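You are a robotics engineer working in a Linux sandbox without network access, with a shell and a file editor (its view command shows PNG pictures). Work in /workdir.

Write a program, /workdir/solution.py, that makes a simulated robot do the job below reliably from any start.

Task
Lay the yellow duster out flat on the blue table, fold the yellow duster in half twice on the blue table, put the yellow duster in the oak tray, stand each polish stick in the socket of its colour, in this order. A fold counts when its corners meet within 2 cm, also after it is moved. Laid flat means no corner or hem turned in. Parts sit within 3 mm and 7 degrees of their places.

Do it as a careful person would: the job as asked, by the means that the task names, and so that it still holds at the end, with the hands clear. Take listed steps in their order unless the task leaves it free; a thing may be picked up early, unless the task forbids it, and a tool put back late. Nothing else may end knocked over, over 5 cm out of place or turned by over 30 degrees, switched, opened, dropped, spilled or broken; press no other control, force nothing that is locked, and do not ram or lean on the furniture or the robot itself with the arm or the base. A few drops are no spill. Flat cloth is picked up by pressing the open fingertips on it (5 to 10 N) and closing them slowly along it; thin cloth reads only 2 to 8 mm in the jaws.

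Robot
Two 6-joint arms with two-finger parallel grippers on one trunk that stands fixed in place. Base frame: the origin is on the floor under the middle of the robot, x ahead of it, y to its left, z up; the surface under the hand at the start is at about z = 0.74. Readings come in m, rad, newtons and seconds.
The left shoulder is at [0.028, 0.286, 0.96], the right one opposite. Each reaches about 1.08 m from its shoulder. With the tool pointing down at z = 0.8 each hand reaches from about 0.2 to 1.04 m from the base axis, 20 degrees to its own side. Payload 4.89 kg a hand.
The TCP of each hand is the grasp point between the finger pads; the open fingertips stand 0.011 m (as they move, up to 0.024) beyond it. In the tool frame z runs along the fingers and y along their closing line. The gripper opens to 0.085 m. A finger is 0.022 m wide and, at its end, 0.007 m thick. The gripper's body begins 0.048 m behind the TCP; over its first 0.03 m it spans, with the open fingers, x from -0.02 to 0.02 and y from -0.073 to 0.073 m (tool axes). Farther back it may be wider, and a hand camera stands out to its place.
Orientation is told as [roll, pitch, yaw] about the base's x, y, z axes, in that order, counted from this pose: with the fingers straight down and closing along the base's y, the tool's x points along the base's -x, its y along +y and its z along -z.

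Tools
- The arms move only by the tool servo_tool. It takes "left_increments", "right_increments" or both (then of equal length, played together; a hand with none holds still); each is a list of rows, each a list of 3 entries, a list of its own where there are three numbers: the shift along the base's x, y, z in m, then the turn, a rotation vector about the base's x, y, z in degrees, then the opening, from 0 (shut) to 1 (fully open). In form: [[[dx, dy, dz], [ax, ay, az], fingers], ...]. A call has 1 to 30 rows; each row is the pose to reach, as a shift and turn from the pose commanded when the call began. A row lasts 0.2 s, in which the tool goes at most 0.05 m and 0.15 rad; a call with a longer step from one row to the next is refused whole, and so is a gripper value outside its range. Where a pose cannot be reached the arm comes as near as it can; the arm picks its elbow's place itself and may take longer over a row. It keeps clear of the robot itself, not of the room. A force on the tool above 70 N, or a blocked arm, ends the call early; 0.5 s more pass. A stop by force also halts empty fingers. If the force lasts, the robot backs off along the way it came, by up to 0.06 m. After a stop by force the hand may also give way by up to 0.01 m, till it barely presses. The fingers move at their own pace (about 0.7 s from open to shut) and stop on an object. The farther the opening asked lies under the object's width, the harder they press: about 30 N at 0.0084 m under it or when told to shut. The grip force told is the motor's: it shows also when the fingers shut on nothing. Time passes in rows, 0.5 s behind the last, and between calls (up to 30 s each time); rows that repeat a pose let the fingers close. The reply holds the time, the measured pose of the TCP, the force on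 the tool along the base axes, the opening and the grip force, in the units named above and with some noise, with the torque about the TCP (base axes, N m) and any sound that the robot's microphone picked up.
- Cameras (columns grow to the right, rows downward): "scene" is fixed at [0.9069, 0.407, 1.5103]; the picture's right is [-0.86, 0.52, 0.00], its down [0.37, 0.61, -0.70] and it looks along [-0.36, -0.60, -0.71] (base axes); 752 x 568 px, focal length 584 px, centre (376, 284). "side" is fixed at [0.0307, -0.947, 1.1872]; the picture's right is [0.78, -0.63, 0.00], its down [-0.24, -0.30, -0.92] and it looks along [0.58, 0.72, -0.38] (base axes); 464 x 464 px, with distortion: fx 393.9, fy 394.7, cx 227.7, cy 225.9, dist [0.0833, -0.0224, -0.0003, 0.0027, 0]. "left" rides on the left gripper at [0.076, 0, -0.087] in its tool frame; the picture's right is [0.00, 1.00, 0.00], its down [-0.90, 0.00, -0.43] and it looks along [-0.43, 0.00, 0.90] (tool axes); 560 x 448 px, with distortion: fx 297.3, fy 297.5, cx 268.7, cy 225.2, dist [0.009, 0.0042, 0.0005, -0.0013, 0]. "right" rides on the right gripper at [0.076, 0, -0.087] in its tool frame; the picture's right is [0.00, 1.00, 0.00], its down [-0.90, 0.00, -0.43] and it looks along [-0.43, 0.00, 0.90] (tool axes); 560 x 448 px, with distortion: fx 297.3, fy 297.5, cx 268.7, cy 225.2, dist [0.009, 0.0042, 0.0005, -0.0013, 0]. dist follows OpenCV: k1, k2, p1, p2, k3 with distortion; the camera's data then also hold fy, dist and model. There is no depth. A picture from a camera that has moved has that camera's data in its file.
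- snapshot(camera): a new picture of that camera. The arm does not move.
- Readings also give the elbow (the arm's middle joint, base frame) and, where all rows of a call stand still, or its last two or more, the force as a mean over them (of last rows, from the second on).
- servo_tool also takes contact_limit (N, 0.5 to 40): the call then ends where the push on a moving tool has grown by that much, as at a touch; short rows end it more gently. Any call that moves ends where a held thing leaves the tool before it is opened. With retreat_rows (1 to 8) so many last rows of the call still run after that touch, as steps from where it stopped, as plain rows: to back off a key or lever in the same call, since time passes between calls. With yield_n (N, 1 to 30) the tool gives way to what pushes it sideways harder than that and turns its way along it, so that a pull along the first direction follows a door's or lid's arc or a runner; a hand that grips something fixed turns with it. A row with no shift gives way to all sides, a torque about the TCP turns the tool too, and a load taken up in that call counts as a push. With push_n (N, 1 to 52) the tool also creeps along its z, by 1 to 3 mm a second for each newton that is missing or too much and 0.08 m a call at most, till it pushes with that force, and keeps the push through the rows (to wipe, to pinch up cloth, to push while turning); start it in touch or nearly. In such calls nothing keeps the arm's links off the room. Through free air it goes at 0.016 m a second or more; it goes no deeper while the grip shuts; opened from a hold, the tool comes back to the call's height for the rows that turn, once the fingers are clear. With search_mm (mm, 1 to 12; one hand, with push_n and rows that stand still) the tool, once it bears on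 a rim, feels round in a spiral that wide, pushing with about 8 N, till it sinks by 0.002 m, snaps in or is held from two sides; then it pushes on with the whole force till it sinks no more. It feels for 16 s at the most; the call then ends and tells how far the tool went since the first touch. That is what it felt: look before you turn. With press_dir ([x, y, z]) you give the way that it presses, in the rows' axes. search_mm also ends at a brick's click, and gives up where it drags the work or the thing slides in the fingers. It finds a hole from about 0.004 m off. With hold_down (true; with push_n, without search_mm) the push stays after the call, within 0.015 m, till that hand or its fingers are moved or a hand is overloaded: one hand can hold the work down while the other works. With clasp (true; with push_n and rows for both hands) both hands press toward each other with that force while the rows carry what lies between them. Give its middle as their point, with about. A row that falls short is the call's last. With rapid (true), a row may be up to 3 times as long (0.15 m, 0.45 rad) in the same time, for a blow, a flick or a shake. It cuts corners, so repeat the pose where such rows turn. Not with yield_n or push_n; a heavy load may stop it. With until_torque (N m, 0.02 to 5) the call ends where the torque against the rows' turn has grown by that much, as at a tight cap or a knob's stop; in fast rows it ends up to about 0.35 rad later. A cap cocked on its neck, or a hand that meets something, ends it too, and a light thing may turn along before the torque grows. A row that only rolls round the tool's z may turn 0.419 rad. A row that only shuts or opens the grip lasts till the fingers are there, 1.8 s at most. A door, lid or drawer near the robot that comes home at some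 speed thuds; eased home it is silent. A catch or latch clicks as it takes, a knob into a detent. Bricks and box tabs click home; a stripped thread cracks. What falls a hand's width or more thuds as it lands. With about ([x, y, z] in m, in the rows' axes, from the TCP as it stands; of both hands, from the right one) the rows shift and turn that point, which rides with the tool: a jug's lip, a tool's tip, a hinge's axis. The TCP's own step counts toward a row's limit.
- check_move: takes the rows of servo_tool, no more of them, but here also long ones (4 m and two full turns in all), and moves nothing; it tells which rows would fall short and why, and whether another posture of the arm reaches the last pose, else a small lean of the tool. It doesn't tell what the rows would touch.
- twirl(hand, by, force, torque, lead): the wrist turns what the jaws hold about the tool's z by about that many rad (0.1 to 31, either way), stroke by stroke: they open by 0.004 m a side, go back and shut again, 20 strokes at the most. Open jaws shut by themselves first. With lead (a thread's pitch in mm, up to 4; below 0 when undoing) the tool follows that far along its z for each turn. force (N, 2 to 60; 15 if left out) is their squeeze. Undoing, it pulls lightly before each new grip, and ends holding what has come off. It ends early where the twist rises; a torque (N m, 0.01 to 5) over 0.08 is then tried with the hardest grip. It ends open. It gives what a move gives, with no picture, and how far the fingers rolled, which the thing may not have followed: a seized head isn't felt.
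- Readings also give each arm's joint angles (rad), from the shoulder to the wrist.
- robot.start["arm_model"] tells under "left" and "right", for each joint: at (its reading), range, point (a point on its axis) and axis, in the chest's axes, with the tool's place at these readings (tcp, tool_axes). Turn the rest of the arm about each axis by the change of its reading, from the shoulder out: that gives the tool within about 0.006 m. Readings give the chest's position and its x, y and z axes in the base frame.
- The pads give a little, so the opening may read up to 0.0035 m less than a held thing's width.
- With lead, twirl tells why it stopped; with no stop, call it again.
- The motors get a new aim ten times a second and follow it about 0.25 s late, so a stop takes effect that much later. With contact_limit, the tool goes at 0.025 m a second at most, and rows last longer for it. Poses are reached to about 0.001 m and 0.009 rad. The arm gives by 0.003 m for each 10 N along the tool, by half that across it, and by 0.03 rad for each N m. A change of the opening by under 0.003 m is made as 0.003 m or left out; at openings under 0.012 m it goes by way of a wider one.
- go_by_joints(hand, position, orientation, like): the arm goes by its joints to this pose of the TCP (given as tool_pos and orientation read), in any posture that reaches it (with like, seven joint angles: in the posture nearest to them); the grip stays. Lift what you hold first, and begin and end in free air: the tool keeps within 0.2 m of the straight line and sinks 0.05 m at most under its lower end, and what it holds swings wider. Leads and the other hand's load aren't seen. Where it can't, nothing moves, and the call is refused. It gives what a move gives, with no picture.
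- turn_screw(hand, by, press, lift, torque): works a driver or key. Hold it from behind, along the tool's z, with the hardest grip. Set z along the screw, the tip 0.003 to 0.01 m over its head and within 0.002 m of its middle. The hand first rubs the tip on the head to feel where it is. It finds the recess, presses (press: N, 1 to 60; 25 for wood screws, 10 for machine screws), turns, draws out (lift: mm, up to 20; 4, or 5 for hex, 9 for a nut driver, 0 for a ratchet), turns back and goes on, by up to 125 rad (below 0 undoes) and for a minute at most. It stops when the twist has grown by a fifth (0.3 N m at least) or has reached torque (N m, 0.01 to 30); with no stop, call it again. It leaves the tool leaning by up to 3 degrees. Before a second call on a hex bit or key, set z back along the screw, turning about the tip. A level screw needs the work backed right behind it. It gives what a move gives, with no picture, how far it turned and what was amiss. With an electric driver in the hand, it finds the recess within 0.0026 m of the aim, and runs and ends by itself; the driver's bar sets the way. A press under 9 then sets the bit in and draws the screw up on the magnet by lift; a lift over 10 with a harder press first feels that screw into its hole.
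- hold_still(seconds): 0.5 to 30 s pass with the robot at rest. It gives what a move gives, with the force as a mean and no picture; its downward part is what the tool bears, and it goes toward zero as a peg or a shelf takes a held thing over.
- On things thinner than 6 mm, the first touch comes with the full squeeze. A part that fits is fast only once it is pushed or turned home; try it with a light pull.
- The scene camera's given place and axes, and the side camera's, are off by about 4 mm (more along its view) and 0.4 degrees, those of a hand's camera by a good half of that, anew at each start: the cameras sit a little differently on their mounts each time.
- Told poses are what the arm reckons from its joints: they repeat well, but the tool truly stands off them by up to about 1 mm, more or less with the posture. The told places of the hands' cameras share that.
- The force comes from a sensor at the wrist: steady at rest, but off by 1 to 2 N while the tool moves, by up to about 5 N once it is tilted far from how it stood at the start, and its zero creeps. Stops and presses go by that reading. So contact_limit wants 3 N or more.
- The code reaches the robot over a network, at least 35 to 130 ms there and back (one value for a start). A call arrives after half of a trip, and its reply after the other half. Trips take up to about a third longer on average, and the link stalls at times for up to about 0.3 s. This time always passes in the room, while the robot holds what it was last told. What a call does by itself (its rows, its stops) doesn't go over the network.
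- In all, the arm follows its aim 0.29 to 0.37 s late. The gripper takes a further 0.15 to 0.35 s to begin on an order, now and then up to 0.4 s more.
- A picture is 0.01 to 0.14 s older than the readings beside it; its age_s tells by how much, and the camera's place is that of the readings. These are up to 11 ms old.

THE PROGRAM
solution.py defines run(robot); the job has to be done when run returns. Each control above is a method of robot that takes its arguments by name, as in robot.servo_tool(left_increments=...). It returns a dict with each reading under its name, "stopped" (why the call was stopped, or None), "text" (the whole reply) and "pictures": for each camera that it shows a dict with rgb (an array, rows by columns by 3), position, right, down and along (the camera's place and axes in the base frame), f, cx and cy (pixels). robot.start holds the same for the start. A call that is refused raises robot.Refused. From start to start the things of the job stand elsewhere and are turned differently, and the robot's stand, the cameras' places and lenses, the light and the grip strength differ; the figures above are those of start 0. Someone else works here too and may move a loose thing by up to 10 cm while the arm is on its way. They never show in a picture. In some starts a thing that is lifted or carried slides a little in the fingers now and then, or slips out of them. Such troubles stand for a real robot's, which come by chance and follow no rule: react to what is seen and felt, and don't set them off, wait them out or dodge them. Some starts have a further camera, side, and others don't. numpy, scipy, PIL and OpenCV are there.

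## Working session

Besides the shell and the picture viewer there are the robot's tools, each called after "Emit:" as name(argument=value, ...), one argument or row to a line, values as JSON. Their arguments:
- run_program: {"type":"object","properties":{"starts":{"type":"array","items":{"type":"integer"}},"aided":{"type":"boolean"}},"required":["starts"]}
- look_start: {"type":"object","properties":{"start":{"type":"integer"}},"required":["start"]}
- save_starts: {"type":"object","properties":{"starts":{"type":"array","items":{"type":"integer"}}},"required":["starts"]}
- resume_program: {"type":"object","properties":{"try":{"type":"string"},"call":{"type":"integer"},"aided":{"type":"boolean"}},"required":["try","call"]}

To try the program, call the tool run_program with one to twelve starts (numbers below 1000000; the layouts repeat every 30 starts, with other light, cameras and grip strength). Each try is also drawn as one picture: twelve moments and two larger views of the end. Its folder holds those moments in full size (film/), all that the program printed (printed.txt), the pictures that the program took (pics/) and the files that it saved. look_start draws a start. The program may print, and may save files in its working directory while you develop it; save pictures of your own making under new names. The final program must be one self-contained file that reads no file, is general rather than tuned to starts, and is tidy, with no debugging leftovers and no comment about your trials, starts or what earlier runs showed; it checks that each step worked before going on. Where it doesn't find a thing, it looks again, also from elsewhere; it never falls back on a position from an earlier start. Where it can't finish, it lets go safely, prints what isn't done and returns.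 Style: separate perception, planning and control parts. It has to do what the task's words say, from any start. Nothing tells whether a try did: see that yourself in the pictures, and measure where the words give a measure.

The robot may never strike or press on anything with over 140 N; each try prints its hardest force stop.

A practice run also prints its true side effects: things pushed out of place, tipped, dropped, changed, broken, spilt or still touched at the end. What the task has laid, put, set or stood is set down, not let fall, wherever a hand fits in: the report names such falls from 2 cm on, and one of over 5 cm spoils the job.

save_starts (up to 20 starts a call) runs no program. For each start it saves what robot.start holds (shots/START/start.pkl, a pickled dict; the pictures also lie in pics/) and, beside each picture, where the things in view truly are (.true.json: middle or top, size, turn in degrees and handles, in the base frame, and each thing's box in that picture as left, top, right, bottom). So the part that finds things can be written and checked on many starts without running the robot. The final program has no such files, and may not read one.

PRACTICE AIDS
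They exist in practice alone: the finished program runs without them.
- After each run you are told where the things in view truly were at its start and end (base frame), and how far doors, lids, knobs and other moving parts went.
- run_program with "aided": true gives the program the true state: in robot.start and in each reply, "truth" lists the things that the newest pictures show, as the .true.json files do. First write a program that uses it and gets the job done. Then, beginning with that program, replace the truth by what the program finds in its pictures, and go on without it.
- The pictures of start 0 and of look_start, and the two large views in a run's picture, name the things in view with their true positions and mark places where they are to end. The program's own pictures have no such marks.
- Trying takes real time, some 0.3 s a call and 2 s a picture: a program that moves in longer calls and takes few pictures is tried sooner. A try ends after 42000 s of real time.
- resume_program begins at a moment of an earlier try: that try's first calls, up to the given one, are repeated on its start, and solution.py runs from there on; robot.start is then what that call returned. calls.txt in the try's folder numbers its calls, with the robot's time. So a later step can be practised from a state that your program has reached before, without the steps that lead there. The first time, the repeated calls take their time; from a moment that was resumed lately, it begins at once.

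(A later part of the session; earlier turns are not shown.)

```bash
cd /workdir && wc -l src/*.py dev/entry.py && cat dev/entry.py && cat src/a_head.py && cat src/e_job.py
```

```text
  117 src/a_head.py
  423 src/b_percep.py
  550 src/c_plan.py
  195 src/d_control.py
  514 src/e_job.py
   58 src/z_dev.py
   10 dev/entry.py
 1867 total
def entry(robot):
    arms = Arms(robot); scene = Scene(arms); sticks = StickWork(arms, scene); cw = ClothWork(arms, scene, sticks)
    odd = int(os.getcwd().split('start')[1]) % 2
    try:
        for k in range(2):
            cw.lay_flat(); log("FLAT"); ok = cw.fold_twice((k + odd) % 2)
            if k == 0: log("AGAIN", ok)
        log("TRAY", ok and cw.put_in_tray())
    except Trouble as t: log("TROUBLE", t)
    arms.withdraw()
"""Lay out and fold a duster, put it in its tray, and stand four polish sticks in their sockets.

Perception turns pictures into places and outlines on the table, planning chooses holds and paths,
control moves the arms, and Job takes the steps in their order and checks each one.
All lengths are in metres, all places in the base frame.
"""
from collections import namedtuple
from itertools import permutations, product

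import cv2
import numpy as np
from scipy.optimize import minimize
from scipy.spatial.transform import Rotation

# The things of the job
TABLE_Z = 0.74
CLOTH_SIDE = 0.295
TRAY_SIDE, TRAY_HEIGHT, TRAY_FLOOR = 0.22, 0.028, 0.005
STICK_RADIUS, STICK_LENGTH = 0.013, 0.06
SOCKET_RADIUS, SOCKET_PITCH, SOCKET_FLOOR, SOCKET_TOP = 0.0195, 0.048, 0.008, 0.028
COLOURS = ("red", "white", "green", "blue")

# The robot
HANDS = ("left", "right")
SIDE = {"left": 1, "right": -1}
SHOULDER = {"left": np.array([0.06, 0.42, 0.96]), "right": np.array([0.06, -0.42, 0.96])}
UPPER_ARM, FOREARM, WRIST_OFFSET, WRIST_LINK, TOOL_LENGTH, WRIST_RANGE = 0.425, 0.392, 0.134, 0.1, 0.242, 2.9
FULL_OPENING, FINGER_THICKNESS, SHUT_TIPS = 0.085, 0.007, 0.024
CAMERA_PLACE = np.array([0.076, 0.0, -0.087])
CLEAR_SIGHT = np.array([-0.174, 0.0, 0.985])        # middle of what a hand camera sees past the fingers
TOOL_DOWN = np.diag([-1.0, 1.0, -1.0])
UP = np.array([0.0, 0.0, 1.0])
AHEAD, LEFTWARD = np.eye(2)


class Trouble(Exception):
    """A step cannot be finished."""


# ---------------------------------------------------------------------------------------------
# Geometry
# ---------------------------------------------------------------------------------------------

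def norm(v):
    return np.linalg.norm(v, axis=-1)


def unit(v):
    return np.asarray(v, float) / np.maximum(norm(v), 1e-9)[..., None]


def across(v):
    """The plane vector v turned left by a right angle."""
    return np.array([-v[1], v[0]])


def heading(v):
    return np.arctan2(v[1], v[0])


def toward(angle):
    return np.array([np.cos(angle), np.sin(angle)])


def wrap(angle, period=2 * np.pi):
    return (angle + period / 2) % period - period / 2


def flat(v):
    return np.array([v[0], v[1], 0.0])


def above(place, height):
    """The point that lies this high over a place on the table."""
    return np.array([place[0], place[1], TABLE_Z + height])


def turn(axis, angle):
    return Rotation.from_rotvec(unit(axis) * angle).as_matrix()


def turned(v, angle):
    """The plane vector v turned left by an angle."""
    return v * np.cos(angle) + across(v) * np.sin(angle)


def box(centre, along, length, width):
    """Corners of a rectangle, counter-clockwise."""
    a, b = along * length / 2, across(along) * width / 2
    return np.array([centre - a - b, centre + a - b, centre + a + b, centre - a + b])


def depth_in(polygon, place):
    """Distance of a place from the polygon's border: positive inside, negative outside."""
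    return cv2.pointPolygonTest(np.float32(polygon * 1e3), (float(place[0] * 1e3), float(place[1] * 1e3)), True) / 1e3


def area_of(polygon):
    return cv2.contourArea(np.float32(polygon))


def gap_to_segment(points, a, b):
    share = np.clip((points - a) @ (b - a) / max((b - a) @ (b - a), 1e-12), 0, 1)
    return norm(points - a - np.multiply.outer(share, b - a))


def fit_line(points):
    """A point on the best line through the points, and its direction from the first to the last."""
    middle = points.mean(0)
    direction = np.linalg.svd(points - middle, full_matrices=False)[2][0]
    return middle, direction if direction @ (points[-1] - points[0]) >= 0 else -direction


def crossing(line, other):
    (p, u), (q, v) = line, other
    return p + u * np.linalg.lstsq(np.c_[u, -v], q - p, rcond=None)[0][0]


# ---------------------------------------------------------------------------------------------
# The job
# ---------------------------------------------------------------------------------------------

ROUNDS, ATTEMPTS = 10, 3


class Scene:
    """Finds the things with the cameras and keeps where they were last seen."""

    def __init__(self, arms):
        self.arms, self.sticks = arms, {}
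        first = {camera: View(picture, fingers=camera in HANDS) for camera, picture in arms.robot.start["pictures"].items()}
        self.table = find_table([view for camera, view in first.items() if camera != "side"])
        if self.table is None:
            self.table = box(np.array([0.7, 0.0]), AHEAD, 0.7, 1.4)
        views = [self.look(place, 0.5, yaw=0) for place in survey_places(self.table)]
        self.table = find_table(views + [view for camera, view in first.items() if camera in HANDS])
        if self.table is None:
            raise Trouble("the blue table was not found")
        self.stand = self.seek("stand", lambda view: find_stand(view, self.table), None, 0.3, views=views)
        self.tray = self.seek("tray", lambda view: find_tray(view, self.table), None, 0.42, views=views)
        self.note_sticks(views)
        for colour in COLOURS:
            if colour not in self.sticks:
                self.locate_stick(colour)
        self.cloth = self.seek("duster", self.cloth_in, None, 0.5, views=views)
        log("table", self.table[[0, 2]], "tray", self.tray, "stand", self.stand.place)  #dbg

    def look(self, place, distance, hand=None, yaw=None):
        """A hand camera's view of a place on the table."""
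        hand = hand or nearer_hand(place)
        if yaw is None:
            pose = best_look_pose(hand, place, distance, self.arms.pose(hand).yaw)
        else:
            pose = look_pose(hand, place, distance, yaw)[0]
        self.arms.travel({hand: pose})
        return self.arms.view(hand)

    def hints(self, find, last_place, views):
        """Places worth a close look: the last one, those in the given views, then those from a new search."""
        def new_views():
            yield from views
            yield self.arms.view("scene")
            for shift, distance in (((0, 0), 0.5), ((0.05, 0.14), 0.4), ((-0.05, -0.14), 0.4)):
                for place in survey_places(self.table):
                    yield self.look(place + shift, distance)

        if last_place is not None:
            yield last_place
        for view in new_views():
            if thing := find(view):
                yield thing.place

    def seek(self, name, find, last_place, distance, hand=None, views=()):
        """A thing as seen from close by and in the middle of the picture."""
        for place in self.hints(find, last_place, views):
            for attempt in range(3):
                thing = find(self.look(place, distance + 0.05 * attempt, hand))
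                if thing is None:
                    break
                if getattr(thing, "whole", True) and norm(thing.place - place) < 0.2 * distance or attempt == 2:
                    return thing
                place = thing.place
        raise Trouble(f"the {name} was not found")

    def calibrate(self, hand, find, poses):
        """Sees a thing from two poses, half a turn apart, which shows the camera's error and removes it."""
        views = []
        for pose in poses:
            self.arms.travel({hand: pose})
            views.append(self.arms.view(hand))
        things = [find(view) for view in views]
        if all(thing and getattr(thing, "whole", True) for thing in things):
            offset = camera_offset(views, [thing.place for thing in things])
            log("camera offset", hand, offset * 1000)  #dbg
            if norm(offset) < 0.009:
                self.arms.camera_offset[hand] += offset

    def cloth_in(self, view, height=0.003):
        self.note_sticks([view])
        return find_cloth(view, self.table, self.tray, height)

    def note_sticks(self, views):
        for colour in COLOURS:
            seen = [(norm(view.slant(stick.place)) + 3 * (1 - stick.fit), stick) for view in views
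                    if (stick := find_stick(view, colour, self.table, self.stand))]
            if seen:
                self.sticks[colour] = min(seen, key=lambda entry: entry[0])[1]

    def locate_stick(self, colour, hand=None):
        def find(view):
            self.note_sticks([view])
            return find_stick(view, colour, self.table, self.stand)

        last = self.sticks[colour].place if colour in self.sticks else None
        self.sticks[colour] = self.seek(colour + " stick", find, last, 0.25, hand)
        log("stick", colour, self.sticks[colour], truth_of(colour + " polish stick"))  #dbg
        return self.sticks[colour]

    def locate_socket(self, colour, hand):
        socket = self.seek(colour + " socket", lambda view: find_socket(view, colour, self.table),
                           self.stand.sockets[colour], 0.25, hand)
        log("socket", colour, (socket.place - self.stand.sockets[colour]) * 1000, socket.fit, socket.filled, truth_of(colour + " polish stick"))  #dbg
        self.stand = self.stand.moved_to(colour, socket.place)
        return socket

    def locate_cloth(self, expected=None, distance=0.5, height=0.003, hand=None):
        last = self.cloth.place if expected is None else expected
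        self.cloth = self.seek("duster", lambda view: self.cloth_in(view, height), last, distance, hand)
        log_cloth(self.cloth)  #dbg
        return self.cloth

    def locate_tray(self, hand):
        self.tray = self.seek("tray", lambda view: find_tray(view, self.table), self.tray.place, 0.42, hand)
        return self.tray

    def has_room(self, place):
        """Whether fingers can press on the table here."""
        return depth_in(self.table, place) > 0.02 and clear_of(place, self.obstacles(), 0.04)

    def obstacles(self):
        return [self.tray.border(), self.stand.border()]

    def sticks_but(self, colour):
        return np.array([stick.place for other, stick in self.sticks.items() if other != colour])

    def things_but(self, colour):
        """Points along the borders of everything on the table except one stick."""
        borders = self.obstacles() + [place + STICK_RADIUS * RIM[::5] for place in self.sticks_but(colour)]
        points = [np.linspace(a, b, int(norm(b - a) / 0.01) + 2)
                  for border in borders for a, b in zip(border, np.roll(border, -1, 0))]
        return np.vstack(points + [self.cloth.points[::4]])


class StickWork:
    """Moves the sticks aside and stands them in their sockets."""

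    def __init__(self, arms, scene):
        self.arms, self.scene = arms, scene

    def grasp(self, hand, pose):
        """Shuts the fingers on a stick; False if there was none."""
        self.arms.travel({hand: pose.moved(rise=0.035)})
        if self.arms.move({hand: [pose]}, contact_limit=4):
            self.arms.rise([hand])
            return False
        self.arms.set_jaws([hand], 0)
        log("grasp", hand, self.arms.width(hand), self.arms.squeeze(hand))  #dbg
        if not self.arms.holds_stick(hand):
            self.arms.let_go([hand], STICK_OPENING)
        return self.arms.holds_stick(hand)

    def carry(self, hand, way):
        """False, with the hand open and raised, if the stick is lost on the way."""
        self.arms.move({hand: [pose.open(0) for pose in way]}, 0.15)
        if not self.arms.holds_stick(hand):
            self.arms.let_go([hand], STICK_OPENING)
        return self.arms.holds_stick(hand)

    def set_down(self, hand, pose):
        self.arms.move({hand: [pose.open(0).moved(rise=-0.008)]}, contact_limit=4)
        log("set down", (self.arms.pose(hand).point - pose.point) * 1000)  #dbg
        self.arms.let_go([hand], STICK_OPENING)

    def set_upright(self, colour, stick, places):
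        things = self.scene.things_but(colour)
        for hand, pose, tilt in plan_righting(stick, things):
            if goal := plan_set_down(hand, places, pose.yaw, tilt, things):
                place, standing = goal
                turned = stick_pose(stick.place, pose.yaw, tilt).moved(rise=0.07)
                way = [pose.moved(rise=0.09), turned, standing.moved(rise=0.07), standing.moved(rise=0.015)]
                if self.grasp(hand, pose) and self.carry(hand, way):
                    self.set_down(hand, standing)
                    self.scene.sticks[colour] = Stick(place, None, 1.0)
                return
        raise Trouble(f"the {colour} stick lies out of reach")

    def bring(self, colour, is_good, keep_out, cost, looking_hand=None):
        """Stands a stick on a place that is_good accepts, by way of the other hand if need be; returns it as last seen."""
        for _ in range(8):
            stick = self.scene.locate_stick(colour, looking_hand if is_good(self.scene.sticks[colour].place) else None)
            if stick.axis is None and is_good(stick.place):
                return stick
            things, others = self.scene.things_but(colour), self.scene.sticks_but(colour)
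            free = free_places(self.scene.table, things, [self.scene.stand.border(0.085), self.scene.tray.border()])
            good = sorted((p for p in free if is_good(p) and clear_of(p, keep_out, 0)),
                          key=lambda p: norm(p - stick.place) + cost(p) + 0.3 * passes(stick.place, p, others))
            between = sorted((p for p in free if all(reaches_upright(hand, p) for hand in HANDS)),
                             key=lambda p: norm(p - stick.place))
            if stick.axis is not None:
                self.set_upright(colour, stick, between + good)
            elif not (self.shift(colour, stick, good, things) or self.shift(colour, stick, between, things)):
                raise Trouble(f"the {colour} stick is out of reach")
        raise Trouble(f"the {colour} stick could not be moved")

    def shift(self, colour, stick, places, things):
        """Carries an upright stick to the first of the places that a hand can bring it to; False if none can."""
        plans = []
        for hand in HANDS:
            if grasp := plan_stick_grasp(hand, stick.place, things, 0):
                effort, yaw, tilt = grasp
                if goal := plan_set_down(hand, places, yaw, tilt, things):
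                    rank = next(k for k, place in enumerate(places) if place is goal[0])
                    plans.append((effort + rank / len(places), hand, stick_pose(stick.place, yaw, tilt), *goal))
        if not plans:
            return False
        _, hand, pose, place, standing = min(plans, key=lambda plan: plan[0])
< truncated lines 346-370 >
...mbda place: clearance(place) >= 0, [lane.border(0.075, beyond=0.06)],
                       lambda place: 0.3 * (not reaches_upright(hand, place)) + 5 * max(0, 0.025 - clearance(place)))
        raise Trouble("the sticks could not be moved out of the duster's way")

    def insert(self, colour):
        """Stands a stick in its socket, again and again until it is seen there."""
        scene = self.scene
        for _ in range(6):
            hand = self.inserting_hand(colour)
            if scene.locate_socket(colour, hand).filled:
                return
            stick = self.bring(colour, lambda place: reaches_upright(hand, place), [],
                               lambda place: 5 * max(0, 0.03 - reach_to_spare(hand, stick_pose(place, 0, 0).moved(rise=0.09))),
                               hand)
            yaw = -SIDE[hand] * np.pi / 2 + wrap(heading(scene.stand.along) + SIDE[hand] * np.pi / 2, np.pi)
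            things = scene.things_but(colour)
            grasp = plan_stick_grasp(hand, stick.place, things, yaw, most_tilt=0)
            if grasp and self.grasp(hand, pose := stick_pose(stick.place, grasp[1], 0)):
                way = way_to_socket(pose, scene.stand.sockets[colour], yaw, things)
                if self.carry(hand, way):
                    self.push_home(hand, colour, yaw)
        raise Trouble(f"the {colour} stick is not in its socket")

    def push_home(self, hand, colour, yaw):
        """Looks at the socket past the held stick, lowers the stick and feels for the hole if it meets the rim."""
        arms, scene = self.arms, self.scene
        for _ in range(3):
            if not self.carry(hand, [socket_look_pose(hand, scene.stand.sockets[colour], yaw)]):
                return
            if seen := find_socket(arms.view(hand), colour, scene.table):
                log("seen", colour, (seen.place - scene.stand.sockets[colour]) * 1000, seen.fit)  #dbg
                scene.stand = scene.stand.moved_to(colour, seen.place)
            seated = stick_pose(scene.stand.sockets[colour], yaw, 0, opening=0).moved(rise=SOCKET_FLOOR)
            if not self.carry(hand, [seated.moved(rise=0.077), seated.moved(rise=0.03)]):
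                return
            arms.move({hand: [seated.moved(rise=-0.006)]}, contact_limit=4)
            log("touch", (arms.pose(hand).point - seated.point) * 1000, arms.state[hand + "_ft_force"])  #dbg
            if arms.pose(hand).point[2] > seated.point[2] + 0.004:
                arms.play({hand: [arms.pose(hand)] * 10}, push_n=10, search_mm=5)
                log("search", (arms.pose(hand).point - seated.point) * 1000)  #dbg
            if arms.pose(hand).point[2] < seated.point[2] + 0.012:
                break
            self.carry(hand, [seated.moved(rise=0.077)])
        else:
            arms.move({hand: [seated.moved(rise=-0.006)]}, contact_limit=4)
        scene.stand = scene.stand.moved_to(colour, arms.pose(hand).point[:2])
        scene.sticks[colour] = Stick(scene.stand.sockets[colour], None, 1.0)
        arms.let_go([hand], 0.038)

    def insert_all(self):
        scene = self.scene
        for hand, colour in {self.inserting_hand(colour): colour for colour in COLOURS}.items():
            place = scene.locate_socket(colour, hand).place
            scene.calibrate(hand, lambda view: find_socket(view, colour, scene.table),
                            [socket_look_pose(hand, place, yaw).open(FULL_OPENING) for yaw in half_turn(hand, place)])
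        waiting = list(COLOURS)
        while waiting:
            colour = min(waiting, key=lambda name: norm(scene.sticks[name].place - scene.stand.place))
            self.insert(colour)
            waiting.remove(colour)


class ClothWork:
    """Lays the duster out, folds it and puts it away."""

    def __init__(self, arms, scene, sticks):
        self.arms, self.scene, self.sticks = arms, scene, sticks
        self.lane = plan_lane(scene.table, scene.tray, scene.stand)
        self.held, self.missed = [], []
        log(self.lane)  #dbg

    def take(self, holds, poses, push, firmly=True):
        """Pinches the cloth at all holds; if one hand gets none, all let go again."""
        holding = self.arms.pinch(holds, push, firmly) if self.arms.touch_down(poses) else []
        if len(holding) < len(holds):
            self.missed += [hold.place for hand, hold in holds.items() if hand not in holding]
            self.arms.let_go(list(holds), PINCH_OPENING)
            return False
        self.missed = []
        return True

    def span(self):
        return norm(self.arms.pose("left").point - self.arms.pose("right").point)

    def swing(self, place, height, facing, yaws):
        start = {hand: self.arms.pose(hand) for hand in yaws}
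        return self.arms.carry_cloth(swing_ways(start, place, height, facing, yaws), 0.15)

    def spread_out(self, hands, direction):
        """Opens the fingers low over the table while they smooth the pinched cloth out in a direction."""
        down = {hand: self.arms.pose(hand) for hand in hands}
        self.arms.play({hand: [pose.moved(direction * w / 2, np.sin(norm(pose.lean)) * w / 2).open(w)
                               for w in np.linspace(0.014, PINCH_OPENING, 6)] for hand, pose in down.items()})
        self.arms.rise(hands)
        self.held = [pose.point[:2] for pose in down.values()] if len(hands) == 2 else []

    def hang_by_one_hand(self, hand):
        """Lets the duster hang out and lays it down aslant; returns where it will be."""
        track = track_aslant(self.lane, hand)
        self.swing(*track[0], 0, {hand: 0.0})
        self.arms.carry_cloth(track_ways(track[1:], 0, 0, {hand: 0.0}), 0.13)
        self.spread_out([hand], np.zeros(2))
        return (track[0][0] + 1.5 * track[-1][0]) / 2.5

    def hang_by_both_hands(self):
        """Draws the hanging duster taut between the hands and lays it down over the table's edge."""
        arms, yaws, aloft = self.arms, cameras_out(0), (self.lane.at(0.05), HANG_HEIGHT)
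        if self.swing(*aloft, 0, yaws):
            arms.draw_taut(track_ways([aloft], 0.4, 0, yaws))
        span = self.span() - 0.01
        lane = self.lane.for_span(span)
        track = track_over_edge(lane)
        if not all(arms.holds_cloth(hand) for hand in HANDS):
            track = [(lane.at(lane.reach - 0.08), 0.05), *track[-2:]]
        log("span", self.span(), [(self.arms.width(h), self.arms.state[h + "_ft_force"][1]) for h in HANDS])  #dbg
        arms.carry_cloth(track_ways(track, span, 0, yaws), 0.11)
        self.spread_out(HANDS, AHEAD)
        return lane.at(lane.reach - 0.14)

    def drag(self, ways, goal):
        self.arms.drag(ways)
        self.held, self.missed = [], []
        return self.scene.locate_cloth(goal)

    def slide(self, outline, shift):
        """Draws the duster over the table, which pulls out ridges and unrolls a trailing hem."""
        ways = plan_slide(outline, shift)
        log("slide", shift, ways and list(ways))  #dbg
        return self.drag(ways, outline.place + shift) if ways else outline

    def smooth(self, outline):
        """Draws the duster clear of the table's edge.

        A nearly flat one is then drawn back, which pulls out the ridge left by the fingers, and has its corners stroked.
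        """
        nearly_flat = outline.cover > 0.75
        if (room := outline.points[:, 0].min() - self.lane.near) < (0.09 if nearly_flat else 0.01):
            outline = self.slide(outline, ((0.11 if nearly_flat else 0.06) - max(room, -0.02)) * AHEAD)
        if outline.cover > 0.8:
            room = outline.points[:, 0].min() - self.lane.near
            outline = self.slide(outline, -np.clip(room - 0.03, 0.02, 0.1) * AHEAD)
        if outline.cover > 0.93:
            log("iron")  #dbg
            for hand, way in smoothing_strokes(outline):
                if all(clear_of(pose.point, self.scene.obstacles(), 0.03) for pose in way):
                    self.arms.stroke(hand, way)
            outline = self.scene.locate_cloth()
        return outline

    def turn(self, outline, facing):
        """Turns the duster on the table so that what faces this heading will face the lane's; None if the arms cannot."""
        ways = plan_turn(outline, wrap(self.lane.facing - facing), self.lane.home, self.scene.has_room)
        if ways: log("turn", -facing, [ways["left"][k].yaw for k in (0, -1)])  #dbg
        return ways and self.drag(ways, self.lane.home)

    def has_room(self, lift):
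        return all(self.scene.has_room(hold.place) for hold in lift.holds.values())

    def two_hand_lift(self, outline, turns_left=2):
        """The most promising lift by both hands, for which the duster may first be turned; or None."""
        turn_cost = 0.6 if turns_left < 2 else 0.06 if outline.cover > 0.42 else 0.15
        for right, left in hem_pairs(outline, self.held, self.missed, turn_cost):
            lift = pair_lift(outline, right, left, self.lane)
            if lift and self.has_room(lift):
                return lift
            if turns_left and (after := self.turn(outline, facing_of(left.place, right.place))):
                return self.two_hand_lift(after, turns_left - 1)
        return None

    def one_hand_lift(self, outline):
        lift = None
        for lift in one_hand_lifts(outline, self.missed):
            if self.has_room(lift):
                break
        if lift is None:
            raise Trouble("the duster is out of reach")
        return lift

    def lay_flat(self):
        """Hangs the duster by what look like two of its corners and lays it down, again and again until it is flat."""
        scene, best, stalled = self.scene, 0.0, 0
        outline = scene.locate_cloth()
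        for _ in range(ROUNDS):
            if self.sticks.clear_away(self.lane):
                outline = scene.locate_cloth()
            if lies_flat(outline):
                return
            stalled = 0 if outline.cover > min(best + 0.04, 0.7) else stalled + 1
            best = max(best, outline.cover)
            lift = stalled < 4 and self.two_hand_lift(outline) or self.one_hand_lift(scene.cloth)
            log_lift(lift)  #dbg
            if not self.take(*lift, PINCH_PUSH):
                outline = scene.locate_cloth()
            elif len(lift.holds) == 1:
                outline, best = scene.locate_cloth(self.hang_by_one_hand(*lift.holds)), 0.0
            else:
                outline = self.smooth(scene.locate_cloth(self.hang_by_both_hands()))
        if not lies_flat(outline):
            raise Trouble("the duster could not be laid flat")

    def fold(self, eye, fold, one_hand=False):
        """Pinches the crease, so that the halves hang side by side, and lays them down along the fold's track."""
        for _ in range(4):
            outline = self.scene.locate_cloth(hand=eye)
            holds = crease_holds(outline, fold.hem_side)
            lies = facing_of(holds["left"].place, holds["right"].place)
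            poses = press_poses(holds, fold.opening, cameras_out(lies))
            if fold.hem_side.any() and (poses is None or one_hand):
                middle = (holds["left"].place + holds["right"].place) / 2
                holds = {nearer_hand(middle): holds["left"]._replace(place=middle)}
                poses = press_poses(holds, fold.opening, cameras_out(lies))
            log_lift(Lift(holds, poses or {}))  #dbg
            if poses is None or not self.has_room(Lift(holds, poses)):
                self.turn(outline, lies)
            elif self.take(holds, poses, fold.push):
                span, yaws = self.span() * (len(holds) - 1), {hand: cameras_out(fold.facing)[hand] for hand in holds}
                self.swing(*fold.track[0], fold.facing, yaws)
                self.arms.carry_cloth(track_ways(fold.track, span, fold.facing, yaws, FOLD_TRAIL), 0.08)
                self.arms.slip_off(list(holds))
                break
        return self.scene.locate_cloth(self.lane.home, 0.42, 0.006, eye)

    def fold_twice(self, one_hand=False):
        scene, cloth = self.scene, self.scene.cloth
        eye = nearer_hand(cloth.place)
        scene.calibrate(eye, scene.cloth_in, [look_pose(eye, cloth.place, 0.5, yaw)[0]
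                                              for yaw in half_turn(eye, cloth.place, cloth.along)])
        first = first_fold(self.lane)
        return is_folded(self.fold(eye, first), 1) and is_folded(self.fold(eye, second_fold(self.lane, first), one_hand), 2)

    def put_in_tray(self):
        """Takes the folded duster by its second crease and draws it into the tray over the rim."""
        scene, crease = self.scene, AHEAD
        hand = min(HANDS, key=lambda h: max(norm(p - SHOULDER[h][:2]) for p in (scene.cloth.place, scene.tray.place)))
        for _ in range(4):
            tray = scene.locate_tray(hand)
            outline = scene.locate_cloth(None, 0.33, 0.012, hand)
            if not is_folded(outline, 2):
                return False
            if all(depth_in(tray.border(), point) > 0.006 for point in outline.points):
                return True
            outward = side_toward(outline.along, crease)
            direction = side_toward(tray.along, scene.tray.place - self.lane.home)
            angle = wrap(heading(direction) - heading(outward))
            holds = {hand: Hold(outline.edge_point(outline.place, outward) - outward * 0.008, outward, -outward)}
            poses = press_poses(holds, 0.04, {hand: -angle})
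            if poses and self.take(holds, poses, HEM_PUSH, firmly=False):
                track, yaws = laying_track(tray.place, direction, TRAY_PROFILE), {hand: poses[hand].yaw + angle}
                self.swing(*track[0], 0, yaws)
                self.arms.carry_cloth(track_ways(track[1:], 0, 0, yaws), 0.08)
                self.arms.let_go([hand])
                crease = direction
                scene.locate_cloth(tray.place, 0.42, 0.012, hand)
        return False

    def finish(self):
        """Lays out, folds and stows the duster; if a fold or the stowing goes wrong it starts afresh."""
        for _ in range(ATTEMPTS):
            self.lay_flat()
            log("FLAT")  #dbg
            if self.fold_twice() and self.put_in_tray():
                return
            log("AGAIN")  #dbg
        raise Trouble("a fold did not come out true")


def run(robot):
    arms, undone = Arms(robot), ["the duster is not folded and in the tray", "the sticks are not all in their sockets"]
    try:
        scene = Scene(arms)
        sticks = StickWork(arms, scene)
        ClothWork(arms, scene, sticks).finish()
        undone.pop(0)
        log("TRAY ok")  #dbg
        sticks.insert_all()
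        log("DONE")  #dbg
        print("Done: the duster is folded and in the tray, and the sticks stand in their sockets.")
    except (Trouble, robot.Refused) as trouble:
        log("TROUBLE", trouble)  #dbg
        print(f"Stopped because {trouble}: {' and '.join(undone)}.")
    arms.withdraw()
```

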